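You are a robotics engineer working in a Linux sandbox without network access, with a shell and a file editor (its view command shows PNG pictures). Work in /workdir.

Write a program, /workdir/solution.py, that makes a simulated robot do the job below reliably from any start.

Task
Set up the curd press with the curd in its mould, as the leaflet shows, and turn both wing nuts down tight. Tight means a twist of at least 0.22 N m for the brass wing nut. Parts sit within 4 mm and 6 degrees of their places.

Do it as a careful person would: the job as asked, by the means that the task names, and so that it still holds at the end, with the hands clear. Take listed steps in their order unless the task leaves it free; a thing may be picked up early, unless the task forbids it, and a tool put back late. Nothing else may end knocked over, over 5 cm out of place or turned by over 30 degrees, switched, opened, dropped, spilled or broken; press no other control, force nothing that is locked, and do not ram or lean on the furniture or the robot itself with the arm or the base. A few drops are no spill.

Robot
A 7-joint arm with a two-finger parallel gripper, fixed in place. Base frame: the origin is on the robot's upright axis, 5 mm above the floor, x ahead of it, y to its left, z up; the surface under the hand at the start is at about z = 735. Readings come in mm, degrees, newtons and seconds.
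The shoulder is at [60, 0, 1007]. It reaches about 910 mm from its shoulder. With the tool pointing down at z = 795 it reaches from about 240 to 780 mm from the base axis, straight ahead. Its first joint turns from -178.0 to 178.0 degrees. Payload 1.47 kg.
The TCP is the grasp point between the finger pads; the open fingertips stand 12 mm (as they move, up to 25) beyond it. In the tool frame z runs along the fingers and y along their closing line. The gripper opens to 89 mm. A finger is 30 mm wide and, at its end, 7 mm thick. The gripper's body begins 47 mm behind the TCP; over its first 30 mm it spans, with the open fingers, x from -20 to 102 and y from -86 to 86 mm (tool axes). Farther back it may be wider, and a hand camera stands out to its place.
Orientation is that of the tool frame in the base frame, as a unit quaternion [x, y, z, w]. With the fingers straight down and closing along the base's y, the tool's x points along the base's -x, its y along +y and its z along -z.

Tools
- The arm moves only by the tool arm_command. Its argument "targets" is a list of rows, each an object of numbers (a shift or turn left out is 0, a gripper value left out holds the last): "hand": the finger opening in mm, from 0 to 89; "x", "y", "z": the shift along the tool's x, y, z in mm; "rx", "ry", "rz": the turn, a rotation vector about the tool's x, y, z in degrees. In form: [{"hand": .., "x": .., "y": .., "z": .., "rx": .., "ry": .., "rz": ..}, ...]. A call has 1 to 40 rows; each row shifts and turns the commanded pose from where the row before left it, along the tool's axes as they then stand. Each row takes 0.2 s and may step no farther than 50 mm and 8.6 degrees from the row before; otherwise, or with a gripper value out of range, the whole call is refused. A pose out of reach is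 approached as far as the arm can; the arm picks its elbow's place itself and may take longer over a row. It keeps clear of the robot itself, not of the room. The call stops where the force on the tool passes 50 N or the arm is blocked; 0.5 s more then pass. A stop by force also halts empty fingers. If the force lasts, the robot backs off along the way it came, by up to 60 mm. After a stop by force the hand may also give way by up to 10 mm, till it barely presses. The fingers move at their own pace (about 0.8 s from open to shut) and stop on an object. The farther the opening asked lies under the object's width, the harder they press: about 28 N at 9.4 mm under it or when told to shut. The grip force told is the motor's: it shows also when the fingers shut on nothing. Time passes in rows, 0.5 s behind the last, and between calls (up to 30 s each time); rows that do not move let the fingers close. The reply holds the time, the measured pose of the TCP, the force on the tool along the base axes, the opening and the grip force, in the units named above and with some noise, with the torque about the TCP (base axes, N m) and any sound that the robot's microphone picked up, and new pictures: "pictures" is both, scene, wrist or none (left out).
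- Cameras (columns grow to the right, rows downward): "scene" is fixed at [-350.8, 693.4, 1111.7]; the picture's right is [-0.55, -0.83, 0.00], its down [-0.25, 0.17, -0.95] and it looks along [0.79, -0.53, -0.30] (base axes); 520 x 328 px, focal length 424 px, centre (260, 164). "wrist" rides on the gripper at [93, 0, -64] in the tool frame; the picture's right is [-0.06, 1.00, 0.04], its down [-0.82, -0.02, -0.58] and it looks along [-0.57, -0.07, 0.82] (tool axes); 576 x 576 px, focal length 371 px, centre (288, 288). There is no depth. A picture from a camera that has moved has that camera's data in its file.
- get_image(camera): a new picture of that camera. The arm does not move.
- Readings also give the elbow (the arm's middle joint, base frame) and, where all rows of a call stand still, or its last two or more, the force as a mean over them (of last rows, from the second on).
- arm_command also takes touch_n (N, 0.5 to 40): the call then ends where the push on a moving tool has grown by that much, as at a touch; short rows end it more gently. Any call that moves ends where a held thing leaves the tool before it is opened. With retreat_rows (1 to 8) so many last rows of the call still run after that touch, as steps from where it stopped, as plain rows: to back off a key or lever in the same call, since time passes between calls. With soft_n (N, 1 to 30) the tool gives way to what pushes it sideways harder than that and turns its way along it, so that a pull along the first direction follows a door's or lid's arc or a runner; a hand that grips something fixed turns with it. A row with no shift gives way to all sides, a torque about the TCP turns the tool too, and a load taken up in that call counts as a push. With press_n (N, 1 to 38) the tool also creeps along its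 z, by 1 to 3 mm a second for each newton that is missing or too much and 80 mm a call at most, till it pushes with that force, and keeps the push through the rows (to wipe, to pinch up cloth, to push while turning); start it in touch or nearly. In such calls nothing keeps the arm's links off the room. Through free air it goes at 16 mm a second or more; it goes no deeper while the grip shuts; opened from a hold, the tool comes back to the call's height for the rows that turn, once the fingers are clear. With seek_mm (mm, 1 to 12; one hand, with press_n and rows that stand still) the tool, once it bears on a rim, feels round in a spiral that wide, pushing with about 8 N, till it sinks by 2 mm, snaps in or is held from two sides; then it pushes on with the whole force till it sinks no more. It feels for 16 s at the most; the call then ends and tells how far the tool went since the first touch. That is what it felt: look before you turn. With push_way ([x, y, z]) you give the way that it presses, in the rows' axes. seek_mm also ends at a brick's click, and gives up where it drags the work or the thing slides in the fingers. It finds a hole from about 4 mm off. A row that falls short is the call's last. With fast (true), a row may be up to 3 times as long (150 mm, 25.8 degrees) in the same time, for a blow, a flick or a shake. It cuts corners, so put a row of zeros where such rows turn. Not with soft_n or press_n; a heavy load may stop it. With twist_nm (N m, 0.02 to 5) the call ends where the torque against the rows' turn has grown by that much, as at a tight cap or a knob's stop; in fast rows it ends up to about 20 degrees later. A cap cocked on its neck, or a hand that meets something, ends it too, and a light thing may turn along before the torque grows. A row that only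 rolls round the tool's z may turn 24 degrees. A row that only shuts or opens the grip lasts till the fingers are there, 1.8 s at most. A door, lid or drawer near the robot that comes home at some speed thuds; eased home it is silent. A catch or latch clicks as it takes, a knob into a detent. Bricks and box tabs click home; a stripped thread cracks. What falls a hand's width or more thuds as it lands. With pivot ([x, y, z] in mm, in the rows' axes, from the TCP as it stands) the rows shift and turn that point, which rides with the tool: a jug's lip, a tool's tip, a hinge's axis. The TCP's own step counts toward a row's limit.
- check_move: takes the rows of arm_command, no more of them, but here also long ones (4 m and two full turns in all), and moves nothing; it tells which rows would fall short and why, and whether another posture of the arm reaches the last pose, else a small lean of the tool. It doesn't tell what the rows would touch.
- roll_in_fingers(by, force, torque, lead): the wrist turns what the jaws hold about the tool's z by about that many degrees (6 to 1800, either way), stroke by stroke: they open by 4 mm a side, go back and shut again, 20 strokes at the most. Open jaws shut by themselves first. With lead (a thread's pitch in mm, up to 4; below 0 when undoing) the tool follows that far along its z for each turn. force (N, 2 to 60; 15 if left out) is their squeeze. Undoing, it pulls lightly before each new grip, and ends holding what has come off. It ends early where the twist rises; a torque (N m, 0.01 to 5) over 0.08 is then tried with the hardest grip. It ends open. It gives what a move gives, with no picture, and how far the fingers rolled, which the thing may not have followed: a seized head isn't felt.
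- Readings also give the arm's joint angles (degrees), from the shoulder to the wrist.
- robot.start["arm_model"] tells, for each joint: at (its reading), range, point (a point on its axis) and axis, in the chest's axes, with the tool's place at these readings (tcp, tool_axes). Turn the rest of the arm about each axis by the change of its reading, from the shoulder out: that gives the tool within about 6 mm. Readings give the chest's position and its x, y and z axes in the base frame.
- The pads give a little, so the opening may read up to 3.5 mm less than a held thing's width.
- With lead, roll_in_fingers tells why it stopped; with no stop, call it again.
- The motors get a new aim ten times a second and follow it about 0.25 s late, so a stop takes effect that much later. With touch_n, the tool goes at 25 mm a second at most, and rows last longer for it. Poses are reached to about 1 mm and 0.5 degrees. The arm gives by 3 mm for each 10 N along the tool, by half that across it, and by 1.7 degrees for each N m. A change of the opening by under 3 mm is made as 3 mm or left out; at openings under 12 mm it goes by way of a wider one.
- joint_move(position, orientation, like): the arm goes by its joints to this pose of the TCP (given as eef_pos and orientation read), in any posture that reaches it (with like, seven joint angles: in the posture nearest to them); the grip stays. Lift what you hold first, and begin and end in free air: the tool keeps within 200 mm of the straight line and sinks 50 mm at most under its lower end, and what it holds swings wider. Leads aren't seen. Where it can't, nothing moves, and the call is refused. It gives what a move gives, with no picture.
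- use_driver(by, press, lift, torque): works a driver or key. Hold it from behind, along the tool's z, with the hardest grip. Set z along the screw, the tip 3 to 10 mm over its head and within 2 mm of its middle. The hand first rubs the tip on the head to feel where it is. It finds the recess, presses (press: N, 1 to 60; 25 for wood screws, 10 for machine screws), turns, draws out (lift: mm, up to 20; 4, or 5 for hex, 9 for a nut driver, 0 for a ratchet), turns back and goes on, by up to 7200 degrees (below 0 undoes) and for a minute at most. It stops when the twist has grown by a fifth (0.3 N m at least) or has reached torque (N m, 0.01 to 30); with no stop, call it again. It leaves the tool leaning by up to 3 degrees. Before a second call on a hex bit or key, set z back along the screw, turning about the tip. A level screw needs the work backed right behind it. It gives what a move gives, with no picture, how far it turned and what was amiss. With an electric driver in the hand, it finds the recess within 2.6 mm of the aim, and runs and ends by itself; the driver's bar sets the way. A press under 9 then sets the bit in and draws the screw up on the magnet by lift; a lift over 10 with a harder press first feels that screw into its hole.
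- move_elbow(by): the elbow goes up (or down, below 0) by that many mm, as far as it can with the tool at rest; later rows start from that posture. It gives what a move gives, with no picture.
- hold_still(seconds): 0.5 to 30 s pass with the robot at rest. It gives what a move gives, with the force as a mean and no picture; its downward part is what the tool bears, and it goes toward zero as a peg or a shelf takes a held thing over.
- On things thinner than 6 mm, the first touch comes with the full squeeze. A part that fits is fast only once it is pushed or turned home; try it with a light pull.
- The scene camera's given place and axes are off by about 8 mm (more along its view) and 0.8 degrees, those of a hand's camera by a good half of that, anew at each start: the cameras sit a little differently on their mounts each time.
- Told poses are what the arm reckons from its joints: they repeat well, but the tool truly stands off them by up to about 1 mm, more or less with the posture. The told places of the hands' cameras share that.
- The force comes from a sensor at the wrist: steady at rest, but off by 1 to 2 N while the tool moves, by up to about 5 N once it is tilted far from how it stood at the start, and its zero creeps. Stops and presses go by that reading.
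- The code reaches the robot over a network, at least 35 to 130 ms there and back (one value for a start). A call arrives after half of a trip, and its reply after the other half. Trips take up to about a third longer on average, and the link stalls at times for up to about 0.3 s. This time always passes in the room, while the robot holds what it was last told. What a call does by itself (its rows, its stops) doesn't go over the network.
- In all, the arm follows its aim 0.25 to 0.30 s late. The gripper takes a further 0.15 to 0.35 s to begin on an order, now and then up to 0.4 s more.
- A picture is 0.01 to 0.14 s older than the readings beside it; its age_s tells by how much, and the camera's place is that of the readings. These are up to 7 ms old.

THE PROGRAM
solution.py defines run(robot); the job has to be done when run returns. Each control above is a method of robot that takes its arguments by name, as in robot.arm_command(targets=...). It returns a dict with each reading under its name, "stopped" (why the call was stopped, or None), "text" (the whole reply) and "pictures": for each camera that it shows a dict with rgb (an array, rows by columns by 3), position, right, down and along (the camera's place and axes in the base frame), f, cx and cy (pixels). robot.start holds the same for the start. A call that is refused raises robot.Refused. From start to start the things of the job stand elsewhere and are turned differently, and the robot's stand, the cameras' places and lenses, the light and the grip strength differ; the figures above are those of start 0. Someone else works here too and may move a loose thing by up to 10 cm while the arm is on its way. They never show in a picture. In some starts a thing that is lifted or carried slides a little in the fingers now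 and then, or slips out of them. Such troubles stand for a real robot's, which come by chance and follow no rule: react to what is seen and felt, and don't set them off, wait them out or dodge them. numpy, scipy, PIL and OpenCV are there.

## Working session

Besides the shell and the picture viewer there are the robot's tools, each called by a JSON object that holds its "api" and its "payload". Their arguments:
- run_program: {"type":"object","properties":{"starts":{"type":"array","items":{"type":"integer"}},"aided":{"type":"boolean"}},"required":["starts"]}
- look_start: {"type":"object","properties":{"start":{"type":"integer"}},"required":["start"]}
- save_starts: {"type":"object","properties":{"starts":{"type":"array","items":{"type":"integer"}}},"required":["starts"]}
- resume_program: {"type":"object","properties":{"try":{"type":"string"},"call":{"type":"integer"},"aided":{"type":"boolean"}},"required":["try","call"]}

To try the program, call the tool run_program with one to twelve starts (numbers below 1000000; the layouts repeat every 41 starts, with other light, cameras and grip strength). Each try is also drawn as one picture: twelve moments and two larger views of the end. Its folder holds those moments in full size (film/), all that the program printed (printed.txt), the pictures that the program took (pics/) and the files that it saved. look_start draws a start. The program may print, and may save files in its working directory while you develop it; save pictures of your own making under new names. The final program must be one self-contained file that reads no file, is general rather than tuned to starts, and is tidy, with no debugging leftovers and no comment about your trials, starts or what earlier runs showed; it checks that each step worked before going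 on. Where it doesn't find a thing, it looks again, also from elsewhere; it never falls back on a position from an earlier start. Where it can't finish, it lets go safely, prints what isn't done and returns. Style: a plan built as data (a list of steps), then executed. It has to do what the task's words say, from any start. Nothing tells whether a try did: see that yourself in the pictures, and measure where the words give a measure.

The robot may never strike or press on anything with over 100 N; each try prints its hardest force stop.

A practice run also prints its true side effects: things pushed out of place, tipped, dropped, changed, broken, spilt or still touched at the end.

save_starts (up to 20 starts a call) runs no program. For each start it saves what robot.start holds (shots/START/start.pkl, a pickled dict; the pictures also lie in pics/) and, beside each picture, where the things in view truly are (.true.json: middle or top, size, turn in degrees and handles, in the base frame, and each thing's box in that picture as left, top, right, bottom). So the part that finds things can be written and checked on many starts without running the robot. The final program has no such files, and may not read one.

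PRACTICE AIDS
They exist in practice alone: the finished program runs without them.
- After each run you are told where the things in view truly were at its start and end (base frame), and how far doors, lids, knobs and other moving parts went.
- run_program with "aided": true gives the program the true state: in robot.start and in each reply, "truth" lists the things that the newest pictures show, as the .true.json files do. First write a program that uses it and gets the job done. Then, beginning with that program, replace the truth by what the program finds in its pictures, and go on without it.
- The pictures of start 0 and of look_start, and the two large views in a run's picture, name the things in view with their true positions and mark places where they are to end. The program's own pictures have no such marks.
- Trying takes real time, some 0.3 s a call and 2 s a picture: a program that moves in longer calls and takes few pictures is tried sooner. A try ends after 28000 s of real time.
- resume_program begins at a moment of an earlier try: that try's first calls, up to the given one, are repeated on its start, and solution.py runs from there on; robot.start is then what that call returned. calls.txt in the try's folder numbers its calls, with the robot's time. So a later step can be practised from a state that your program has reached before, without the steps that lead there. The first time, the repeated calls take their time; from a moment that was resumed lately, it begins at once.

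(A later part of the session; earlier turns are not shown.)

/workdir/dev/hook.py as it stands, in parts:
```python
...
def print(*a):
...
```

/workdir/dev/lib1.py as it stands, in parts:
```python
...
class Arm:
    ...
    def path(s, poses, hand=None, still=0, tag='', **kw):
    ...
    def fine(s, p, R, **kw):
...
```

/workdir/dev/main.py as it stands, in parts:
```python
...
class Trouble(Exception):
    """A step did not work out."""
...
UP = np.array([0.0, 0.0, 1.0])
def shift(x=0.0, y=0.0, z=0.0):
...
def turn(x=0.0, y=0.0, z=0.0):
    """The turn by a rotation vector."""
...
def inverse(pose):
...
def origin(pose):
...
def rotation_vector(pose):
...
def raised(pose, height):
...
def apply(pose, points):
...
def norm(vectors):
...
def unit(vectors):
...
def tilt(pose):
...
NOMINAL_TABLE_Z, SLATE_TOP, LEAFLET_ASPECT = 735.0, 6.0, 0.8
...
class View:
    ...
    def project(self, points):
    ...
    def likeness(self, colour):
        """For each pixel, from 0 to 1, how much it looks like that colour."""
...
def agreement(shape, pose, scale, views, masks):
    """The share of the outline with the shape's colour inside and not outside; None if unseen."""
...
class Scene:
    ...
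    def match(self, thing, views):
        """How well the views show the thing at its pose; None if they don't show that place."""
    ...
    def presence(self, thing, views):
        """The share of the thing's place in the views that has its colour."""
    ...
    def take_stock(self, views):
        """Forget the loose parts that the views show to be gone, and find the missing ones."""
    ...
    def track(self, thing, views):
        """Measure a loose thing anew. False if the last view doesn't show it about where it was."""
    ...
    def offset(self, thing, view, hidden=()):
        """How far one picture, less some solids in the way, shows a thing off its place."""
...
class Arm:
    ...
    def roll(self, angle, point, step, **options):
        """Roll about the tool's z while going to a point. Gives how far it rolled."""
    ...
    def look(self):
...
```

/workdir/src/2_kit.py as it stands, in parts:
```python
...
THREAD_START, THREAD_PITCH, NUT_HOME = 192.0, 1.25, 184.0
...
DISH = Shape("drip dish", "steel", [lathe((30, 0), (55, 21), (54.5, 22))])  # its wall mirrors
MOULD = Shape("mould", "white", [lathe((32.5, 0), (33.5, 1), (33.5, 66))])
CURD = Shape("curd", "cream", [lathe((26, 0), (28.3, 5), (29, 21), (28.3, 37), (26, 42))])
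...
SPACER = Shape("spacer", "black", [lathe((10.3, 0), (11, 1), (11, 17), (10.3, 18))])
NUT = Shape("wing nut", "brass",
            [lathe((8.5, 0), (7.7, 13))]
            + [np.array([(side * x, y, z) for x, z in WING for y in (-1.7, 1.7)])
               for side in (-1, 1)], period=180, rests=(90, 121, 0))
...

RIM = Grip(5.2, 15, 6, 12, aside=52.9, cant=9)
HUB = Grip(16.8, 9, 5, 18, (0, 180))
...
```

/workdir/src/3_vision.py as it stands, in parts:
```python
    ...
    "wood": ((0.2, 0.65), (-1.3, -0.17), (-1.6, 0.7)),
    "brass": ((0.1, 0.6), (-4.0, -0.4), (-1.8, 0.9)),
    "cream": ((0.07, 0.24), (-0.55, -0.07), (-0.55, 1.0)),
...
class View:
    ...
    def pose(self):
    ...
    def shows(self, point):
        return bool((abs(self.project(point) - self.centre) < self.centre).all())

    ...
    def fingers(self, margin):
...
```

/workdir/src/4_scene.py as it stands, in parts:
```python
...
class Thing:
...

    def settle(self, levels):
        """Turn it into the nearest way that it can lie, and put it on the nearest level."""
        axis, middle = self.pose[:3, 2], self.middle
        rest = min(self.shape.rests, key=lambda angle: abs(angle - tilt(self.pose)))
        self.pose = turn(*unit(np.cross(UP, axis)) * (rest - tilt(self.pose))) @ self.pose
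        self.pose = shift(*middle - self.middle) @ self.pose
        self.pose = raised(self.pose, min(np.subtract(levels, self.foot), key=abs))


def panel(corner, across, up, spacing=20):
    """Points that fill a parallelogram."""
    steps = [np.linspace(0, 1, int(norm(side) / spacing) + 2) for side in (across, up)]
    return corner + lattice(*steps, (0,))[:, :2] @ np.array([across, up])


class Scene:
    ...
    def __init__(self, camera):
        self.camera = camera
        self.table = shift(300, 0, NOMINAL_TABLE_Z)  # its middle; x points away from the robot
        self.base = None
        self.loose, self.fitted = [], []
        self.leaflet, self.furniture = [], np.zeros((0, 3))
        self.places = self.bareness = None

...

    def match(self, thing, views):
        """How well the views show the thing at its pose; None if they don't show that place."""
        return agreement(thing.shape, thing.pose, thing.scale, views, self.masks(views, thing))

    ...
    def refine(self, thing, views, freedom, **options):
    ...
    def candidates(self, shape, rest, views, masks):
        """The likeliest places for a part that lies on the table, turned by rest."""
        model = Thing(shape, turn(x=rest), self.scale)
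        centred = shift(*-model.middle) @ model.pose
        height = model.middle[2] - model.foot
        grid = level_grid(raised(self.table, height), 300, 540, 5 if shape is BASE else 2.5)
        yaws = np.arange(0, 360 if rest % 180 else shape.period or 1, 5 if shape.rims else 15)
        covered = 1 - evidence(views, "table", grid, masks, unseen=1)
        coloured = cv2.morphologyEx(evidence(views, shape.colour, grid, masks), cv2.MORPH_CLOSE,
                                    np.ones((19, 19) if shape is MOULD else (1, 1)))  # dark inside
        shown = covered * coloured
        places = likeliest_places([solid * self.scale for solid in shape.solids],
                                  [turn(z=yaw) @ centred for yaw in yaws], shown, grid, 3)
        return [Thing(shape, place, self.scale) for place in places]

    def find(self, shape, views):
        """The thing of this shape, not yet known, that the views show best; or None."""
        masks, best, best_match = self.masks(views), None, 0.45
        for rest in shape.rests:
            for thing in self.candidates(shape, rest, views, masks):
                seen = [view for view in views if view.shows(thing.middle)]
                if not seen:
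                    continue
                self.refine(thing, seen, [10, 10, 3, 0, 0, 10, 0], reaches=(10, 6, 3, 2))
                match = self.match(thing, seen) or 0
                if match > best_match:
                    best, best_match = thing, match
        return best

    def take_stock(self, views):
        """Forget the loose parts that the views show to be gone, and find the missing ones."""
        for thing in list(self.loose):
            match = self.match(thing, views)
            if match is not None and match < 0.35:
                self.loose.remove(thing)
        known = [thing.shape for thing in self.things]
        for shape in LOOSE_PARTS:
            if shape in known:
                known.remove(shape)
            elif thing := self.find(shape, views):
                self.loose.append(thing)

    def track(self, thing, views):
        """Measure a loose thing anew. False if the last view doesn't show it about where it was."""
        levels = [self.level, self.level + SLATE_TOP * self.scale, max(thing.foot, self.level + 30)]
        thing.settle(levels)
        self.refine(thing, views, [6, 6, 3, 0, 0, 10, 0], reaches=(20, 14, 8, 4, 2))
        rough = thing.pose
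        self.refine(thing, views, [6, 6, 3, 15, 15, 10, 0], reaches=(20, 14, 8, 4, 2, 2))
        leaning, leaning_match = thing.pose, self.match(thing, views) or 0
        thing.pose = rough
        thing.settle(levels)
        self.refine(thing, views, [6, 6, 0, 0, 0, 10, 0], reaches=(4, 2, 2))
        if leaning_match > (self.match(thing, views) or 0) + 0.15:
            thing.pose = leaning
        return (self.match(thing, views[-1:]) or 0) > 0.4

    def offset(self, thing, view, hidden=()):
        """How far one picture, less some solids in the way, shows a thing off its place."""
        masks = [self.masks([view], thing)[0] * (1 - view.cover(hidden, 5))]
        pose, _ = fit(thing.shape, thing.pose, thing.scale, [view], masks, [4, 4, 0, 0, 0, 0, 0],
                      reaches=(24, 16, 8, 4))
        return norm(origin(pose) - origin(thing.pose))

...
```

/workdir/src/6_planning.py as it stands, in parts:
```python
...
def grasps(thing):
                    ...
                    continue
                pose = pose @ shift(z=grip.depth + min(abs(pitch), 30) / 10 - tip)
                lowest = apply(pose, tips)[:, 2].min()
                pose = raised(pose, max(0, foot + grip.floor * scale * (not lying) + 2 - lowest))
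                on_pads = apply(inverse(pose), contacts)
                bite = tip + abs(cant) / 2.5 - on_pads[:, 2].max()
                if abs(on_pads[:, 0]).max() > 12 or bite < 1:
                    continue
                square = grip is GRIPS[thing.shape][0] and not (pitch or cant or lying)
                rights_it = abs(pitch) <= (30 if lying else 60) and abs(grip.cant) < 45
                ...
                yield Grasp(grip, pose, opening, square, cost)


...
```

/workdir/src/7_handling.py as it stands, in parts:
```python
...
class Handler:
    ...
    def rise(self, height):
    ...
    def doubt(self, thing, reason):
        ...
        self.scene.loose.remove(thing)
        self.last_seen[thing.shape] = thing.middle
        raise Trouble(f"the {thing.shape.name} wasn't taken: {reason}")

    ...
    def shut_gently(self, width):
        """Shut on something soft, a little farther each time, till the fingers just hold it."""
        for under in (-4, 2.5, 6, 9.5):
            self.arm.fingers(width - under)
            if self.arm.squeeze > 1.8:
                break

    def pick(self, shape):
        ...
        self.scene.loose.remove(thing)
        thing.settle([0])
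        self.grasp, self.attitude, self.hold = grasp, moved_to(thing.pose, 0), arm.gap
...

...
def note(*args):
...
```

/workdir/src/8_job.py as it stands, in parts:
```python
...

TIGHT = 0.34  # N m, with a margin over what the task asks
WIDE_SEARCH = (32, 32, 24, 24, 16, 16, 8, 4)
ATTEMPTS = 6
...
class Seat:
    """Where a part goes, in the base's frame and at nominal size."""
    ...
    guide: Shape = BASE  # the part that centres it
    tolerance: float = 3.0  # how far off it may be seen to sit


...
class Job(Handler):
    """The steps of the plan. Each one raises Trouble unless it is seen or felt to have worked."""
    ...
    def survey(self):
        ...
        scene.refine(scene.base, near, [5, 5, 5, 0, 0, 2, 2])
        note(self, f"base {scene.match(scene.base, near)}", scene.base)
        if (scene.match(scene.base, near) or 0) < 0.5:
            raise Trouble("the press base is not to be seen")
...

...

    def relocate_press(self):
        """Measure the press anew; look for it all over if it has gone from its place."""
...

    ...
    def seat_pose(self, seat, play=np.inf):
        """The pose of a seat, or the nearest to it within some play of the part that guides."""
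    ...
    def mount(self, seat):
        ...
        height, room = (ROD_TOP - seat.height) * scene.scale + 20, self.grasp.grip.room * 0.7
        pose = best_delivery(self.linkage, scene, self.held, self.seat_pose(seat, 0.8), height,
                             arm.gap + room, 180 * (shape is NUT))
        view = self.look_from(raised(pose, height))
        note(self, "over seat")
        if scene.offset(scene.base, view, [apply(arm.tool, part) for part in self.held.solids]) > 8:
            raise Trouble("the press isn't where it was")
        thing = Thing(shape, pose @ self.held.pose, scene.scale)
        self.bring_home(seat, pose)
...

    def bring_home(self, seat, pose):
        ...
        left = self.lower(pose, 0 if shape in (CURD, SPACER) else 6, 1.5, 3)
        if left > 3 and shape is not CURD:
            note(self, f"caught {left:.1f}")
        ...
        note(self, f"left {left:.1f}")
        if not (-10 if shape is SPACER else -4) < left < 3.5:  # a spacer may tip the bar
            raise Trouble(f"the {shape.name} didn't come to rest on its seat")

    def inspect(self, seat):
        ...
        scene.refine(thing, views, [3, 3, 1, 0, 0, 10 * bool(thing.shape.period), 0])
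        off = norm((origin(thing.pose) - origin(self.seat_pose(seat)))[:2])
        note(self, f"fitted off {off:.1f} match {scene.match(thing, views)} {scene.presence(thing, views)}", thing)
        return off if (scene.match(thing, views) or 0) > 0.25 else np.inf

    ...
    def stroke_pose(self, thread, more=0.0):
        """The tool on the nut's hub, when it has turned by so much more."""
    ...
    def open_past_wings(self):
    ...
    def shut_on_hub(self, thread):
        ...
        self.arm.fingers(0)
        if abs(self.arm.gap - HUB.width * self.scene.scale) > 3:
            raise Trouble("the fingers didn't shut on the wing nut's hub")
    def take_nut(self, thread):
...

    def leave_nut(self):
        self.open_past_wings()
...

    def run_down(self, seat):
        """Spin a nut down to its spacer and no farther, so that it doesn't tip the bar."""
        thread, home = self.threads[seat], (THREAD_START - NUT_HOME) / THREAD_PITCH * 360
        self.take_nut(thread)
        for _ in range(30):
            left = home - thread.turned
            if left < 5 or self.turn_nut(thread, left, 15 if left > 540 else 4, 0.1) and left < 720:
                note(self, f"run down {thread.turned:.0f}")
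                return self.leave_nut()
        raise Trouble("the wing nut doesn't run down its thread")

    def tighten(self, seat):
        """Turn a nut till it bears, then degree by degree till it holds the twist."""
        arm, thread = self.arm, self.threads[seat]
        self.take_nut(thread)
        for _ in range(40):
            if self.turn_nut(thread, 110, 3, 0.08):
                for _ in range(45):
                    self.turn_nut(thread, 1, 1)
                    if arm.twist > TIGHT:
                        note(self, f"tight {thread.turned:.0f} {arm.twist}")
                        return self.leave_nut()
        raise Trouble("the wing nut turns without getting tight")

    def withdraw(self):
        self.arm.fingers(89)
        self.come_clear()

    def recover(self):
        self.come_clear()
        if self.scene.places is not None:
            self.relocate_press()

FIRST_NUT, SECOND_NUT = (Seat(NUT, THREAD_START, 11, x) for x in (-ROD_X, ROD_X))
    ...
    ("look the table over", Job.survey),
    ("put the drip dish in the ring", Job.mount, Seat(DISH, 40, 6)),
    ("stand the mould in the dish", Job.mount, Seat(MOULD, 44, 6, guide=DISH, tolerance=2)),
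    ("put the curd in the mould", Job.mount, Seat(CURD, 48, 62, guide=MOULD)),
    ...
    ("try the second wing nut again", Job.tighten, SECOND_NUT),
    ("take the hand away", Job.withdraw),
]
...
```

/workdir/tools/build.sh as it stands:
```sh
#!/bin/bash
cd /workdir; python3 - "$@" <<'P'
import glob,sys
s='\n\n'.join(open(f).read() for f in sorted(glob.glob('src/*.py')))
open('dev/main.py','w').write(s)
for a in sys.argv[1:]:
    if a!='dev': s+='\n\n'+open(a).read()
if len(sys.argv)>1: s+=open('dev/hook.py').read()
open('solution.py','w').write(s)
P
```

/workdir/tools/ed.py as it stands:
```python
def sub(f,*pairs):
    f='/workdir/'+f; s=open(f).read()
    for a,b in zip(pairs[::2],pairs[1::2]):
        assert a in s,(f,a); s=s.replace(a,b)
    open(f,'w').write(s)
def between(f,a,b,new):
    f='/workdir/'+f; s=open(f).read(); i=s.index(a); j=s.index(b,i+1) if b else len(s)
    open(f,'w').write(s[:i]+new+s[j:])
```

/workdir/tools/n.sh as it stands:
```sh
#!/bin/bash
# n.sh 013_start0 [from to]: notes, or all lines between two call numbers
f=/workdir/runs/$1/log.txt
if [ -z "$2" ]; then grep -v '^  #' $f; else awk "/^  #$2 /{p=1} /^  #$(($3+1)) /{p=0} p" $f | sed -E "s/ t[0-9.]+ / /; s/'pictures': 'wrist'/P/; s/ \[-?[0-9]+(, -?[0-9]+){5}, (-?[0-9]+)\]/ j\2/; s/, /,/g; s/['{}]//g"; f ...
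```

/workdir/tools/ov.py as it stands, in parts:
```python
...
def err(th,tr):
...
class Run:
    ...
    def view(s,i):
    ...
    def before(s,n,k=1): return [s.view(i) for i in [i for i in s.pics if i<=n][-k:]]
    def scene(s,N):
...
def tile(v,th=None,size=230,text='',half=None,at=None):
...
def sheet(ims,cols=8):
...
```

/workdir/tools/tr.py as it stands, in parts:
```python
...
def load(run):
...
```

View /workdir/pics/a.png

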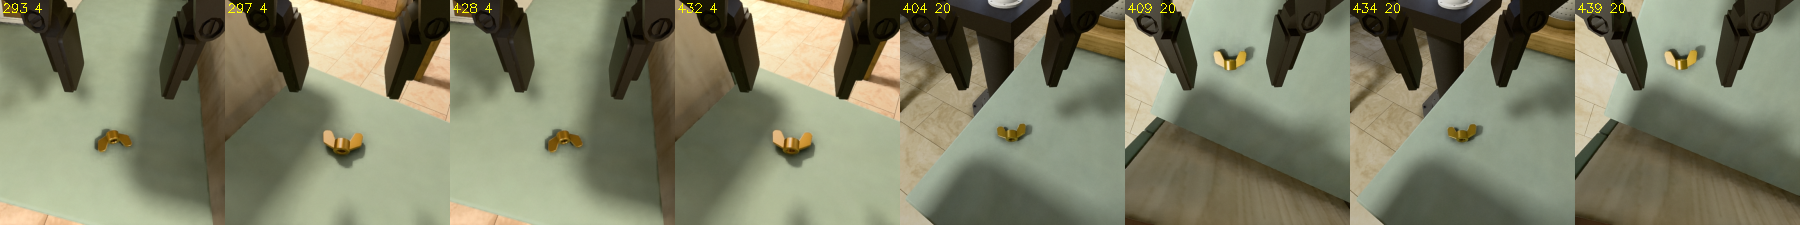

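```bash
cd /workdir && tools/n.sh 016_start4 | grep -E "N#(71|76|78) " | cut -c1-110; tools/n.sh 016_start14 | grep -E "fitted" | head -3| cut -c1-120; tools/n.sh 016_start2 | grep -E "fitted|base" | head -11 | cut -c1-120; cat > /tmp/a.py <<'E'
import sys; sys.path.insert(0,'/workdir/tools')
from ov import *
ims=[]
for name,n in (('016_start20',42),('016_start22',44),('016_start16',76),('016_start14',268)):
    R=Run(name); N=[x for x in R.notes if x['n']<n][-1]; S,th=R.scene(N); v=R.before(n)[0]; h=R.before(N['n'])[0]
    print(name,N['n'],v.n,err(th,v.truth),round(S.presence(th,[v]),2),round(S.presence(th,[h]),2),round(S.offset(th,v),1))
    ims.append(tile(v,th,225))
for name,n,c in (('016_start4',297,(747,44,746)),('016_start20',409,(359,-446,757))):
    R=Run(name); v=R.before(n)[0]; ims.append(tile(v,None,225,half=60,at=np.array(c,float)))
    u=v.project(np.array(c,float)).astype(int); sl=np.s_[u[1]-60:u[1]+60,u[0]-60:u[0]+60]
    ims.append(cv2.resize(cv2.cvtColor(np.uint8(v.likeness('brass')[sl][::-1,::-1]*255),cv2.COLOR_GRAY2BGR),(225,225)))
    t=(v.tones-v.table_tone)[sl]; m=(t[...,0]>.1)&(v.likeness('brass')[sl]<.4)
    print(m.sum(),np.percentile(t[m],[10,50,90],axis=0).T.round(2).tolist())
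sheet(ims,8)
E
python3 /tmp/a.py
```

```text
N#71 gripped held ERR [-0.2 0.6 0.2] seen [-0.5 0. 0.2] 2.9
N#76 over seat held ERR [0.3 0.5 2.6] seen [1. 0. 2.1] -6.1
N#78 gate held ERR [0.7 0.7 2.8] seen [0.1 -0. 1.7] -0.9
N#65 fitted off 3.2 match 0.934 0.936 drip dish [546.9 175.5 783.1] foot 39.2 ERR [-0.1 -0.5 0.4]
N#104 fitted off 1.4 match 0.939 0.935 drip dish [548.7 177.5 782.8] foot 38.9 ERR [0.7 -0.5 0.1]
N#129 fitted off 1.0 match 0.696 0.555 mould [548. 177. 807.7] foot 42.5 ERR [0. -1. -0.3]
N#27 base 0.877 press base [535.7 228.1 769.] foot 12.6 ERR [-0.3 -0.9 -0.4] yaw -0.6
N#56 fitted off 1.9 match 0.901 0.989 drip dish [537. 226.6 803.7] foot 43.8 ERR [0. -0.4 1.]
N#82 fitted off 2.4 match 0.644 0.499 mould [537.3 226.3 830.2] foot 46.8 ERR [0.3 -0.7 -0.]
N#96 base press base [535.5 228.1 769.] foot -0.6 ERR [-0.5 -0.9 -0.4] yaw -0.6
N#123 fitted off 1.9 match 0.641 0.501 mould [536.7 226.7 830.3] foot 46.9 ERR [-0.3 -0.3 0.1]
N#168 fitted off 4.6 match 0.152 0.545 curd [537. 223.8 821.] foot 50.3 ERR [-0. -0.2 -1.5]
N#193 fitted off 2.9 match 0.682 0.929 follower [537.8 226.3 865.7] foot 97.2 ERR [-0.2 -0.7 0.4]
N#217 fitted off 3.5 match 0.548 0.982 pusher block [538.5 226.3 881.8] foot 109.0 ERR [-0.5 -0.7 0.3]
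N#231 base press base [535.7 228.1 769.] foot -0.6 ERR [-0.3 -0.9 -0.4] yaw -0.6
N#252 fitted off 3.9 match 0.555 0.983 pusher block [538.3 225.2 881.9] foot 109.2 ERR [0.3 -0.8 0.4]
N#266 base press base [535.7 228. 769.] foot -0.6 ERR [-0.3 -1. -0.4] yaw -0.7
016_start20 38 41 [88.2  8.1  0.2  0. ] 0.02 0.91 3.4
016_start22 40 43 [-35.4 -51.4   1.   -0. ] 0.33 0.91 16.8
016_start16 72 75 [-91.2 -11.4  -0.4  -0. ] 0.01 0.42 1.9
016_start14 265 265 [ 0.1  0.1  0.2 -0.1] 0.96 0.96 0.2
1526 [[0.16, 0.26, 0.28], [-0.28, -0.18, -0.09], [-0.36, -0.01, 0.03]]
946 [[0.13, 0.19, 0.21], [-0.28, -0.18, -0.08], [0.01, 0.23, 0.27]]
```

View /workdir/pics/a.png

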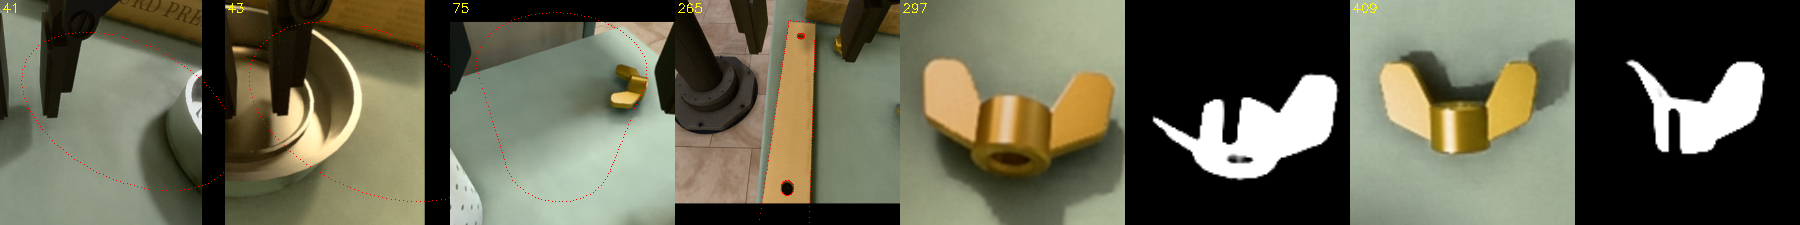

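```bash
cd /workdir && python3 tools/w.py 016_start14 bar 266 268; cat > tools/pe.py <<'E'
# pe.py runs: placement errors in the tool frame: (believed at release - base centre), (fitted - believed)
import sys; sys.path.insert(0,'/workdir/tools')
from ov import *
from tr import load
import collections,os
D=collections.defaultdict(list)
for d in sorted(sum([glob.glob('/workdir/runs/'+a) for a in sys.argv[1:]],[])):
    C=load(os.path.basename(d)); f=open(d+'/notes.pkl','rb'); Ns=[]
    while 1:
        try: Ns.append(pickle.load(f))
        except EOFError: break
    def tool(n):
        r=C[n][2]; T=shift(*r['eef_pos']); T[:3,:3]=Rot.from_quat(r['orientation']).as_matrix(); return T
    for N in Ns:
        if N['text']=='gate': G=N
        if N['text'].startswith('left'): L=N
        if N['text'].startswith('fitted') and N['thing'][0] in ('drip dish','mould','follower','pusher block','pressure bar'):
            T=tool(L['n']); bel=origin(T@L['held'][1]); g=origin(tool(G['n'])@L['held'][1]); R=T[:3,:3].T
            D[N['thing'][0]].append(np.r_[(R@(g-origin(N['base'][1])))[:2]*0+(R@np.r_[(g-origin(N['base'][1]))[:2],0])[:2],(R@np.r_[(bel-g)[:2],0])[:2],(R@np.r_[(origin(N['thing'][1])-bel)[:2],0])[:2]])
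for k,v in D.items():
    v=np.array(v); print(k,len(v),'gate-centre, descent, fitted-believed: mean',v.mean(0),'sd',v.std(0))
    if k=='drip dish' and len(v)<14: print(v.round(1).tolist())
E
python3 tools/pe.py '016_*' '014_*'
```

```text
266 j 592,-80,845 F -1,-1,-0 g 50.4 0.0  | 592,-80,742 t0 y123
267 a 592,-80,773 F -1,-0,1 g 50.4 0.2 TOUCH | 619,-93,742 t0 y123
268 a 592,-80,846 F -0,-0,-0 g 50.4 0.0  | 619,-93,742 t0 y123
drip dish 13 gate-centre, descent, fitted-believed: mean [-0.2  0.1  0.3 -0.5 -0.5  1.1] sd [0.5 0.4 0.9 1.4 1.  0.4]
[[0.1, -0.5, 0.3, 0.2, -0.9, 1.2], [0.4, 0.1, -0.6, -0.2, 0.2, 1.1], [-0.3, 0.2, 0.4, -0.8, -0.1, 0.9], [0.1, -0.1, 0.4, 0.1, -1.0, 1.3], [0.2, 0.4, -0.6, 0.2, 0.7, 1.1], [0.2, -0.2, 0.3, -0.4, 0.8, 0.9], [0.0, 0.7, -1.4, -5.1, -1.1, 2.4], [0.3, 0.8, 0.2, -0.6, -0.9, 1.2], [-0.1, -0.6, 0.1, 0.8, 0.3, 1.0], [-0.6, -0.1, 1.5, -0.5, -2.8, 0.5], [-0.5, 0.4, 0.6, -0.6, -1.6, 1.2], [-1.6, 0.1, 2.3, -0.2, -0.6, 1.1], [-0.3, -0.2, 0.3, -0.0, -0.0, 1.0]]
mould 11 gate-centre, descent, fitted-believed: mean [ 0.3  0.6  0.2 -0.2 -0.2  0.2] sd [0.6 0.6 0.4 0.2 0.4 0.4]
follower 9 gate-centre, descent, fitted-believed: mean [0.2 0.  0.2 0.  0.6 0.2] sd [0.7 0.5 0.4 0.5 0.7 0.5]
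pusher block 11 gate-centre, descent, fitted-believed: mean [ 0.9  0.4  0.3 -0.2  0.2  0.3] sd [1.  0.8 0.2 0.4 0.6 0.8]
pressure bar 9 gate-centre, descent, fitted-believed: mean [ 0.  -0.   0.2 -0.1 -0.1 -0.1] sd [0.6 0.3 0.5 0.3 0.3 0.3]
```

```bash
cd /workdir && cat > tools/nt.py <<'E'
#!/usr/bin/env python3
# nt.py RUN from to: compact trace of nut turning: call:rolled/nut turned/twist, * = twist stop
import sys,numpy as np
sys.path.insert(0,'/workdir/tools')
from tr import load
from scipy.spatial.transform import Rotation as Ro
R=load(sys.argv[1]); o=[]; fine=[]
def nut(d):
    T=[t for t in d.get('truth') or [] if 'nut' in t['name']]; p=np.array(d['eef_pos'])
    return min(T,key=lambda t:np.linalg.norm(p-t['centre'])) if T else {'yaw':0,'foot_top_z':[0]}
for n in range(int(sys.argv[2]),int(sys.argv[3])+1):
    name,kw,d=R[n]; p=R[n-1][2]; rz=sum(r.get('rz',0) for r in kw.get('targets',[])); dn=-((nut(d)['yaw']-nut(p)['yaw']+270)%360-270)
    if d['finger_force']<5 or p['finger_force']<5 or abs(rz)<.5: continue
    if 'twist_nm' not in kw: fine.append((d['wrist_torque'][2],dn)); continue
    if fine: o.append(f"[{len(fine)}x nut{sum(f[1] for f in fine):.0f} "+' '.join(f'{100*f[0]:.0f}' for f in (fine if max(f[0] for f in fine)>.1 else []))+']'); fine=[]
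    r=np.degrees((Ro.from_quat(p['orientation']).inv()*Ro.from_quat(d['orientation'])).magnitude())
    s=d['stopped'] or ''; o.append(f"{n}:{r:.0f}/{dn:.0f}/{100*d['wrist_torque'][2]:.0f}"+('*' if 'torque' in s else '!'*bool(s))+f"F{np.linalg.norm(d['force'][:2]):.0f}")
if fine: o.append(f"[{len(fine)}x nut{sum(f[1] for f in fine):.0f} "+' '.join(f'{100*f[0]:.0f}' for f in fine)+']')
print(' '.join(o))
E
python3 tools/nt.py 016_start14 430 500; python3 tools/nt.py 016_start14 653 888; echo; python3 tools/nt.py 016_start2 425 484;  python3 tools/nt.py 016_start2 608 702; echo; python3 tools/nt.py 016_start22 642 950
```

```text
440:180/181/5F2 445:180/180/6F4 450:180/179/-1F1 455:180/180/0F1 460:180/180/5F5 465:180/180/5F4 470:180/180/0F2 475:180/180/0F1 480:180/180/2F2 485:180/180/2F1 490:179/178/5F4 495:180/180/-2F1 500:144/143/2F1
653:144/144/4F1 661:36/35/7F1 666:89/85/-4*F2 [45x nut34 7 9 9 10 9 10 8 9 9 9 9 10 10 10 11 9 11 11 11 11 10 10 11 11 10 8 9 4 10 11 12 12 11 11 11 13 12 12 13 13 11 12 13 8 13] 712:36/36/-1*F4 [12x nut8 14 13 13 15 14 15 16 13 15 27 29 43] 732:0/-1/5*F1 [45x nut32 8 10 9 9 11 11 10 8 10 10 10 11 11 12 11 10 11 11 11 11 10 10 10 11 9 10 9 10 9 11 10 10 10 10 10 11 11 11 10 10 11 12 14 13 14] 782:0/3/-2*F1 [45x nut40 9 12 12 13 13 13 15 14 15 14 13 14 13 14 15 14 14 16 14 12 14 14 15 15 13 14 15 14 15 15 16 16 14 15 16 14 15 15 15 15 16 15 15 17 16] 828:46/47/-5*F1 [45x nut42 16 18 17 15 22 21 20 21 19 19 15 19 19 18 19 20 23 18 21 20 20 20 23 20 25 19 20 22 20 20 23 20 22 23 22 21 22 24 19 21 23 21 28 23 20] 874:18/17/15*F2 [1x nut0 42] 887:0/-0/34*F1 [1x nut0 50]

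434:180/178/-2F3 439:180/180/1F3 444:180/180/1F3 449:180/179/0F3 454:180/180/0F4 459:180/179/1F3 464:180/180/2F4 469:180/179/-1F3 474:180/179/1F3 479:180/180/0F3 484:41/38/-10*F1
608:34/31/-12*F0 616:1/-0/-10*F1 [36x nut16 6 6 3 5 6 8 8 7 9 5 10 13 12 6 7 12 8 12 8 10 6 8 15 10 14 18 19 21 23 24 27 27 28 31 31 40] 660:2/2/-11*F0 [32x nut14 11 10 10 9 10 8 11 10 10 10 1 11 10 11 9 13 14 16 18 17 21 18 18 17 28 28 27 23 30 34 34 38] 700:0/1/-9*F2 [2x nut0 25 40]

642:144/143/5F3 652:36/36/2F1 657:110/110/4F4 658:70/70/4F4 663:110/110/1F1 664:70/70/4F3 669:109/109/4F3 670:71/71/4F4 675:110/109/5F6 676:70/69/6F3 681:0/-1/-5*F0 [45x nut33 15 15 14 16 13 9 12 15 12 10 13 16 21 25 21 26 25 25 27 26 29 24 28 27 29 29 28 29 28 30 29 29 27 29 28 29 30 27 29 29 29 28 28 31 29] 727:1/1/6*F2 [26x nut25 26 24 28 31 30 25 31 31 30 31 30 30 29 32 31 32 34 32 30 30 31 32 33 32 33 36] 761:1/-0/-7*F1 [45x nut29 10 10 10 11 10 10 9 11 12 12 12 12 13 11 11 11 10 9 9 8 12 13 12 19 22 21 16 20 17 15 21 18 21 23 24 18 22 21 14 15 23 21 21 13 19] 811:1/1/-4*F1 [45x nut44 13 15 19 12 17 16 20 15 14 13 17 17 18 17 12 16 15 14 11 17 14 19 15 14 14 14 14 15 16 16 12 16 17 25 17 16 17 15 20 14 16 14 14 14 13] 857:1/1/1*F0 [40x nut38 8 13 10 9 7 13 16 8 13 13 15 14 27 12 20 11 21 15 24 20 26 24 26 25 25 26 28 29 25 26 31 32 31 33 29 33 34 32 32 37] 925:1/2/7*F1 [25x nut24 22 26 27 27 27 27 31 29 31 32 32 34 31 30 29 32 33 33 32 30 30 32 32 32 35]
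```

```bash
cd /workdir && python3 tools/w.py 016_start22 nut 507 511
cat > /tmp/e.py <<'E'
import sys; sys.path.insert(0,'/workdir/tools')
from ed import *
sub('src/2_kit.py','aside=52.9','aside=51.9')
sub('src/3_vision.py','"brass": ((0.1, 0.6), (-4.0, -0.4), (-1.8, 0.9))','"brass": ((0.1, 0.6), (-4.0, -0.06), (-1.8, 0.9))')
sub('src/7_handling.py','''        """Shut on something soft, a little farther each time, till the fingers just hold it."""
        for under in (-4, 2.5, 6, 9.5):
            self.arm.fingers(width - under)
            if self.arm.squeeze > 1.8:
                break
''','''        """Shut on something soft in short steps, till the fingers just hold it."""
        for under in (-2, 2.5, 6.5):
            self.arm.fingers(width - under)
        if self.arm.squeeze < 2:
            self.arm.fingers(width - 10)
''')
sub('src/8_job.py','TIGHT = 0.34','TIGHT = 0.45',
'''    tolerance: float = 3.0''','''    play: float = 0.8  # how far it may be aimed off that part's middle
    tolerance: float = 3.0''',
'self.seat_pose(seat, 0.8), height,\n                             arm.gap','self.seat_pose(seat, seat.play),\n                             height, arm.gap',
'if left > 3 and shape is not CURD:','if left > 7 and shape is not CURD:',
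'if not (-10 if shape is SPACER else -4) < left < 3.5:','if not (-10 if shape is SPACER else -4) < left < 7:',
'''        if scene.offset(scene.base, view, [apply(arm.tool, part) for part in self.held.solids]) > 8:
            raise Trouble("the press isn't where it was")
''','''        self.check_press(view)
''',
'''    def relocate_press(self):''','''    def check_press(self, view):
        load = [apply(view.tool, solid) for solid in self.held.solids] if self.held else []
        if self.scene.offset(self.scene.base, view, load) > 8:
            raise Trouble("the press isn't where it was")

    def relocate_press(self):''',
'''        off = norm((origin(thing.pose) - origin(self.seat_pose(seat)))[:2])
''','''        off = norm((origin(thing.pose) - origin(self.seat_pose(seat))) * (1, 1, 0.5))
''',
'15 if left > 540 else 4, 0.1) and left < 720','15 if left > 900 else 3, 0.12) and left < 900',
'Seat(DISH, 40, 6)','Seat(DISH, 40, 6, tolerance=2.5)','Seat(MOULD, 44, 6, guide=DISH, tolerance=2)','Seat(MOULD, 44, 6, 0, DISH, play=2, tolerance=2)',
'''    ("take the hand away"''','''    ("try the first wing nut again", Job.tighten, FIRST_NUT),
    ("take the hand away"''',
'''        if abs(self.arm.gap - HUB.width * self.scene.scale) > 3:''','''        if not -3.5 < self.arm.gap - HUB.width * self.scene.scale < 8:''')
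between('src/8_job.py','    def leave_nut(','    def run_down','''    def ease_off(self, thread):
        """Open the fingers. If they bore on the wings, the next grip is taken short of them."""
        thread.rolled -= 8 * (self.arm.twist > 0.2)
        self.open_past_wings()

    def turn_nut(self, thread, angle, step, **options):
        rolled = self.arm.roll(angle, origin(self.stroke_pose(thread, angle)), step, **options)
        thread.rolled, thread.turned = thread.rolled + rolled, thread.turned + rolled

    def stroke(self, thread, angle, step, twist):
        """Turn on by an angle at most, with a new grip if due. True if the twist was reached."""
        arm = self.arm
        if thread.rolled > 175:
            self.ease_off(thread)
            thread.rolled -= 180
            arm.roll(-180, origin(self.stroke_pose(thread)), 20)
            self.shut_on_hub(thread)
        self.turn_nut(thread, min(angle, 180 - thread.rolled, 36 * step), step,
                      twist_nm=float(np.clip(twist - arm.twist, 0.1, twist)))
        return "torque" in (arm.stopped or "")

    def withstands(self, thread, twist):
        """Whether the nut, urged on by single degrees, bears this twist with the arm at rest."""
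        for _ in range(8):
            self.turn_nut(thread, 0.8, 1)
            if self.arm.twist > twist:
                return True
        return False

''')
between('src/8_job.py','    def run_down(','    def withdraw','''    def run_down(self, seat):
        """Spin a nut down to its spacer and no farther, so that it doesn't tip the bar."""
        thread, home = self.threads[seat], (THREAD_START - NUT_HOME) / THREAD_PITCH * 360
        self.take_nut(thread)
        for _ in range(40):
            left = home - thread.turned
            near = left < 900
            if left < 5 or self.stroke(thread, left, 3 if near else 15, BEARING) and near:
                note(self, f"run down {thread.turned:.0f}")
                self.ease_off(thread)
                return self.rise(50)
        raise Trouble("the wing nut doesn't run down its thread")

    def tighten(self, seat):
        """Turn a nut, very slowly wherever it bears, till it withstands the twist."""
        arm, thread = self.arm, self.threads[seat]
        tight, bears = TIGHT - 0.03 * self.attempt, True
        self.take_nut(thread)
        for _ in range(80):
            if not bears:
                reached = self.stroke(thread, 180, 3, BEARING)
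            elif reached := self.stroke(thread, 180, 0.5, tight):
                if self.withstands(thread, tight - 0.03):
                    note(self, f"tight {thread.turned:.0f} {arm.twist}")
                    self.ease_off(thread)
                    return self.rise(50)
            bears = reached or arm.twist > BEARING
            if arm.twist > 2 * BEARING:  # the press itself may be what turns
                self.check_press(arm.look())
        raise Trouble("the wing nut turns without getting tight")

''')
sub('src/8_job.py','WIDE_SEARCH = (','BEARING = 0.12  # N m; a nut that runs free takes less\nWIDE_SEARCH = (')
E
python3 /tmp/e.py; tools/build.sh dev; python3 -c "import solution"
cat > tools/t6.py <<'E'
# t6.py runs: offline check of take_stock on the survey pictures and of track on later ones (aided runs)
import sys,os; sys.path.insert(0,'/workdir/tools')
from ov import *
rng=np.random.default_rng(0)
for d in sorted(sum([glob.glob('/workdir/runs/'+a) for a in sys.argv[1:]],[])):
    R=Run(os.path.basename(d)); N=[n for n in R.notes if n['text'].startswith('table felt')][0]; S,_=R.scene(N)
    vs=[R.view(i) for i in R.pics if 0<i<=N['n']][-13:]; T=list({str(t['centre']):t for v in vs for t in v.truth}.values())
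    S.loose=[]; S.take_stock(vs); o=[]
    for t in S.loose:
        e=err(t,T); m=S.match(t,[v for v in vs if v.shows(t.middle)])
        if not norm(e[:2])<4 or m<.55 or t.shape is NUT: o.append(f"{t.shape.name.split()[-1]} e{norm(e[:2]):.0f} m{m:.2f} t{tilt(t.pose):.0f}")
    ms=[]
    for N in R.notes:
        if N['text']=='tracked':
            S,th=R.scene(N); vs=R.before(N['n'],2); th.pose=shift(*rng.normal(0,2,2))@th.pose; ok=S.track(th,vs); e=err(th,vs[-1].truth); m=S.match(th,vs[-1:]) or 0
            if m<.55 or norm(e[:2])>1.6 or min(tilt(th.pose),abs(tilt(th.pose)-90))>1: ms.append(f"#{N['n']} {th.shape.name.split()[-1]} e{norm(e[:2]):.1f} m{m:.2f} t{tilt(th.pose):.0f}")
    print(R.name,len(S.things),'; '.join(o),'|','; '.join(ms),flush=True)
E
(python3 tools/t6.py '016_start[12]?' > /tmp/o1 & python3 tools/t6.py '016_start?' 014_start1 > /tmp/o2; wait; cat /tmp/o1 /tmp/o2)
```

```text
507 a 529,249,761 F 1,-0,1 g 58.5 0.1  | 534,252,740 t90 y-61
508 aP 529,250,760 F 0,-0,1 g 58.5 0.0  | 534,252,740 t90 y-61
509 a 530,251,762 F 0,0,4 g 34.0 1.3  | 536,249,741 t88 y-61
510 a 529,250,760 F 1,0,2 g 58.8 0.1  | 535,250,740 t90 y-60
511 a 528,249,845 F 0,-0,0 g 58.8 0.1  | 535,250,740 t90 y-60
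016_start14 11 nut e1 m0.94 t90; nut e0 m0.80 t90 | #136 curd e0.9 m0.64 t14; #378 nut e1.7 m0.62 t90
016_start16 11 nut e1 m0.96 t90; nut e1 m0.93 t90 | #146 curd e1.5 m0.57 t12; #316 nut e1.1 m0.55 t90; #443 nut e0.7 m0.47 t90
016_start20 11 nut e0 m0.97 t90; nut e0 m0.81 t90 | #469 nut e0.6 m0.52 t90
016_start22 11 mould e0 m0.49 t0; nut e2 m0.93 t90; nut e1 m0.82 t90 | #97 mould e0.7 m0.54 t0; #357 nut e0.3 m0.53 t90; #489 nut e1.8 m0.50 t121; #505 nut e1.2 m0.53 t90
014_start1 11 nut e1 m0.99 t90; nut e0 m0.89 t90 | #92 curd e0.9 m0.52 t0
016_start2 11 nut e2 m0.95 t90; nut e2 m0.72 t90 | #130 curd e0.7 m0.52 t0; #342 spacer e0.7 m0.55 t0; #367 nut e0.6 m0.54 t90; #386 nut e0.7 m0.53 t90; #512 nut e1.2 m0.50 t90
016_start4 11 nut e1 m0.93 t90; nut e462 m0.91 t0 | 
```

```bash
cd /workdir && tools/n.sh 016_start22 | grep -E "N#(489|494|505) " | cut -c1-150; grep -E "N#(489|505) " runs/016_start22/log.txt | cut -c1-100; cat > /tmp/a.py <<'E'
import sys; sys.path.insert(0,'/workdir/tools')
from ov import *
ims=[]
R=Run('016_start4'); N=[n for n in R.notes if n['text'].startswith('table felt')][0]; S,_=R.scene(N)
vs=[R.view(i) for i in R.pics if 0<i<=N['n']][-13:]; S.loose=[]; S.take_stock(vs); t=[t for t in S.loose if t.shape is NUT][1]; print(t.middle, apply(inverse(S.table),t.middle))
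for v in [v for v in vs if v.shows(t.middle)][:2]: ims.append(tile(v,t,225,str(S.match(t,[v]))[:4],half=60))
R=Run('016_start22')
for n in (489,505):
    N=[x for x in R.notes if x['n']==n][0]; S,th=R.scene(N)
    for v in R.before(n,2): ims.append(tile(v,th,225,str(S.match(th,[v]))[:4]))
R=Run('016_start14'); N=[x for x in R.notes if x['n']==136][0]; S,th=R.scene(N)
for v in R.before(136,2): ims.append(tile(v,th,225,str(S.match(th,[v]))[:4]))
sheet(ims,8)
E
python3 /tmp/a.py
```

```text
N#489 tracked wing nut [469.8 297.8 739.8] foot 0.0 tilt 121 s 1.051 ERR [1.8 -0.2 1.] yaw -0.4 truetilt 90
N#494 gripped held ERR [1.6 -1. 0.9] yaw -0.8 truetilt 90 seen [-0.1 0. -1.4] -3.9
N#505 tracked wing nut [535.3 252.7 741.3] foot 1.1 tilt 94 s 1.051 ERR [1.3 0.7 6.1] yaw -0.6 truetilt 90
N#489 tracked wing nut [469.8 297.8 739.8] foot 0.0 tilt 121 s 1.051 ERR [ 1.8 -0.2  1. ] yaw -0.4 t
N#505 tracked wing nut [535.3 252.7 741.3] foot 1.1 tilt 94 s 1.051 ERR [1.3 0.7 6.1] yaw -0.6 truet
[1087.   357.4  749.6] [ 278.3 -533.1   12.9]
```

View /workdir/pics/a.png

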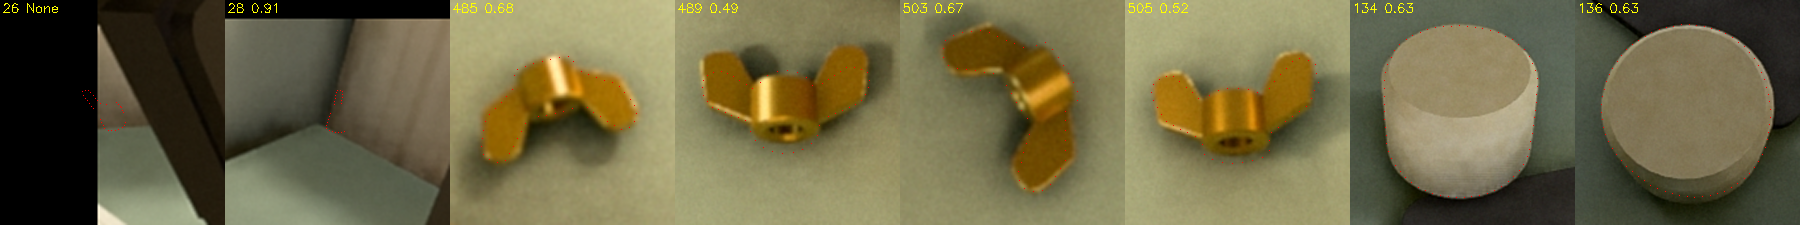

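```bash
cd /workdir && cat > /tmp/e.py <<'E'
import sys; sys.path.insert(0,'/workdir/tools')
from ed import *
between('src/4_scene.py','    def settle(','def panel(','''    def settle(self, levels, rest):
        """Tip it till its axis stands at this angle, and put it on the nearest of the levels."""
        hinge, middle = np.cross(UP, self.pose[:3, 2]) + 1e-6 * self.pose[:3, 0], self.middle
        self.pose = turn(*unit(hinge) * (rest - tilt(self.pose))) @ self.pose
        self.pose = shift(*middle - self.middle) @ self.pose
        self.pose = raised(self.pose, min(np.subtract(levels, self.foot), key=abs))


''')
between('src/4_scene.py','    def track(','    def offset(','''    def track(self, thing, views):
        """Measure a loose thing anew. False if the views don't show it about where it was."""
        levels = [self.level, self.level + SLATE_TOP * self.scale, max(thing.foot, self.level + 30)]
        known, options = thing.pose, []
        for rank, rest in enumerate(thing.shape.rests):
            thing.pose = known
            for rise, reaches in ((3, (20, 14, 8, 4, 2)), (0, (4, 2, 2))):
                thing.settle(levels, rest)
                self.refine(thing, views, [6, 6, rise, 0, 0, 10, 0], reaches=reaches)
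            options.append(((self.match(thing, views) or 0) - 0.08 * bool(rank), thing.pose))
        thing.pose = max(options, key=lambda option: option[0])[1]
        self.refine(thing, views, [6, 6, 3, 2, 2, 10, 0], reaches=(14, 8, 4, 2, 2))  # it may lean
        options.append(((self.match(thing, views) or 0) - 0.15, thing.pose))
        thing.pose = max(options, key=lambda option: option[0])[1]
        return (self.match(thing, views) or 0) > 0.35 and (self.match(thing, views[-1:]) or 0) > 0.25

''')
between('src/4_scene.py','    def find(self','    def take_stock(','''    def find(self, shape, views):
        """The thing of this shape, not yet known, that the views show best; or None."""
        masks, best, best_merit = self.masks(views), None, 0.35
        for rank, rest in enumerate(shape.rests):
            for thing in self.candidates(shape, rest, views, masks):
                seen = [view for view in views if view.shows(thing.middle)]
                if not seen:
                    continue
                self.refine(thing, seen, [10, 10, 3, 0, 0, 10, 0], reaches=(10, 6, 3, 2))
                doubts = sum(other.shape is shape and norm(other.middle - thing.middle) < 15
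                             for other in self.doubted)
                merit = (self.match(thing, seen) or 0) - 0.08 * (bool(rank) + doubts)
                if merit > best_merit:
                    best, best_merit = thing, merit
        return best

''')
sub('src/4_scene.py','self.loose, self.fitted = [], []','self.loose, self.fitted, self.doubted = [], [], []',
'if match is not None and match < 0.35:','if match is not None and match < 0.3:',
'shown = covered * coloured','shown = np.float32(covered * coloured * (norm(grid[..., :2]) < 1060))',
'raised(self.table, height), 300, 540,','raised(self.table, height), 285, 525,')
sub('src/3_vision.py',"< self.centre).all())","< self.centre - 10).all())")
sub('src/7_handling.py','thing.settle([0])','thing.settle([0], 90 * (tilt(thing.pose) > 45))',
'''        self.last_seen[thing.shape] = thing.middle''','''        self.scene.doubted.append(thing)
        self.last_seen[thing.shape] = thing.middle''')
sub('src/6_planning.py','and not (pitch or cant or lying)','and not (pitch or cant or tilt(thing.pose) > 3)')
E
python3 /tmp/e.py; tools/build.sh dev; (python3 tools/t6.py '016_start[12]?' > /tmp/o1 & python3 tools/t6.py '016_start?' 014_start1 > /tmp/o2; wait; cat /tmp/o1 /tmp/o2)
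```

```text
016_start14 11 nut e1 m0.94 t90; nut e0 m0.80 t90 | #136 curd e0.9 m0.52 t0; #378 nut e1.7 m0.62 t90
016_start16 11 nut e1 m0.96 t90; nut e1 m0.93 t90 | #146 curd e1.3 m0.52 t0; #316 nut e1.1 m0.55 t90; #443 nut e0.7 m0.47 t90
016_start20 11 nut e0 m0.97 t90; nut e0 m0.81 t90 | #469 nut e0.6 m0.52 t90
016_start22 11 mould e0 m0.49 t0; nut e2 m0.93 t90; nut e1 m0.82 t90 | #97 mould e0.7 m0.54 t0; #357 nut e0.3 m0.53 t90; #489 nut e1.1 m0.48 t90; #505 nut e1.2 m0.53 t90
014_start1 11 nut e1 m0.99 t90; nut e0 m0.90 t90 | #92 curd e0.9 m0.52 t0
016_start2 11 nut e2 m0.95 t90; nut e2 m0.72 t90 | #130 curd e0.7 m0.52 t0; #342 spacer e0.7 m0.55 t0; #367 nut e0.6 m0.54 t90; #386 nut e0.7 m0.53 t90; #512 nut e1.2 m0.50 t90
016_start4 11 nut e1 m0.93 t90; nut e1 m0.63 t90 | #340 nut e0.1 m0.99 t2
```

```bash
cd /workdir && cat > /tmp/a.py <<'E'
import sys,os; sys.path.insert(0,'/workdir/tools')
from ov import *
for d in sorted(glob.glob('/workdir/runs/016*')):
    R=Run(os.path.basename(d)); o=[]
    for N in R.notes:
        if N['text']=='tracked':
            S,th=R.scene(N); vs=R.before(N['n'],2); S.track(th,vs); th.settle([th.foot],90*(tilt(th.pose)>45)); a=th.pose; m=S.match(th,vs)
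            S.refine(th,vs,[6,6,3,4,4,10,0],reaches=(14,8,4,2,2)); ang=norm(rotation_vector(th.pose@inverse(a))[:2]); dm=S.match(th,vs)-m
            if ang>3.5: o.append(f"{th.shape.name.split()[-1]} {ang:.0f}/{dm:.2f}")
    print(R.name,'; '.join(o))
E
python3 /tmp/a.py
```

```text
016_start14 curd 13/0.16; curd 6/-0.06; spacer 8/0.06; nut 12/-0.06; nut 11/0.04; nut 12/0.00
016_start16 curd 9/0.20; curd 4/0.11; nut 9/0.08; nut 10/0.07Traceback (most recent call last):
  File "/tmp/a.py", line 8, in <module>
    S.refine(th,vs,[6,6,3,4,4,10,0],reaches=(14,8,4,2,2)); ang=norm(rotation_vector(th.pose@inverse(a))[:2]); dm=S.match(th,vs)-m
                                                                                                                 ~~~~~~~~~~~~~~^~
TypeError: unsupported operand type(s) for -: 'NoneType' and 'float'
```

```bash
cd /workdir && cat > /tmp/e.py <<'E'
import sys; sys.path.insert(0,'/workdir/tools')
from ed import *
sub('src/4_scene.py','''        thing.pose = max(options, key=lambda option: option[0])[1]
        self.refine(thing, views, [6, 6, 3, 2, 2, 10, 0], reaches=(14, 8, 4, 2, 2))  # it may lean
        options.append(((self.match(thing, views) or 0) - 0.15, thing.pose))
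        thing.pose = max(options, key=lambda option: option[0])[1]
        return (self.match(thing, views) or 0) > 0.35 and (self.match(thing, views[-1:]) or 0) > 0.25
''','''        merit, thing.pose = _, resting = max(options, key=lambda option: option[0])
        self.refine(thing, views, [6, 6, 3, 2, 2, 10, 0], reaches=(14, 8, 4, 2, 2))  # it may lean
        gain = self.match(thing, views) - merit - 0.1 * (thing.shape in (NUT, SPACER))
        if gain < 0.1 or norm(rotation_vector(thing.pose @ inverse(resting))[:2]) < 6:
            thing.pose = resting
        return self.match(thing, views) > 0.35 and self.match(thing, views[-1:]) > 0.25
''','''        merit, thing.pose = _, resting = max(options, key=lambda option: option[0])
''','''        merit, resting = max(options, key=lambda option: option[0])
        thing.pose = resting
''','(self.match(thing, views) or 0)','self.match(thing, views)','(self.match(thing, seen) or 0)','self.match(thing, seen)',
'''            match = self.match(thing, views)
            if match is not None and match < 0.3:''','''            if self.match(thing, views, unseen=1) < 0.3:''',
'''    def match(self, thing, views):
        """How well the views show the thing at its pose; None if they don't show that place."""
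        return agreement(thing.shape, thing.pose, thing.scale, views, self.masks(views, thing))''',
'''    def match(self, thing, views, unseen=0.0):
        """How well the views show the thing at its pose, from 0 to 1."""
        share = agreement(thing.shape, thing.pose, thing.scale, views, self.masks(views, thing))
        return unseen if share is None else share''')
sub('src/8_job.py','(scene.match(scene.base, near) or 0)','scene.match(scene.base, near)','(scene.match(thing, views) or 0)','scene.match(thing, views)')
E
python3 /tmp/e.py; tools/build.sh dev; python3 tools/t6.py 016_start16
```

```text
016_start16 11 nut e1 m0.96 t90; nut e1 m0.93 t90 | #146 curd e1.3 m0.53 t0; #316 nut e1.1 m0.54 t90; #443 nut e0.8 m0.47 t90
```

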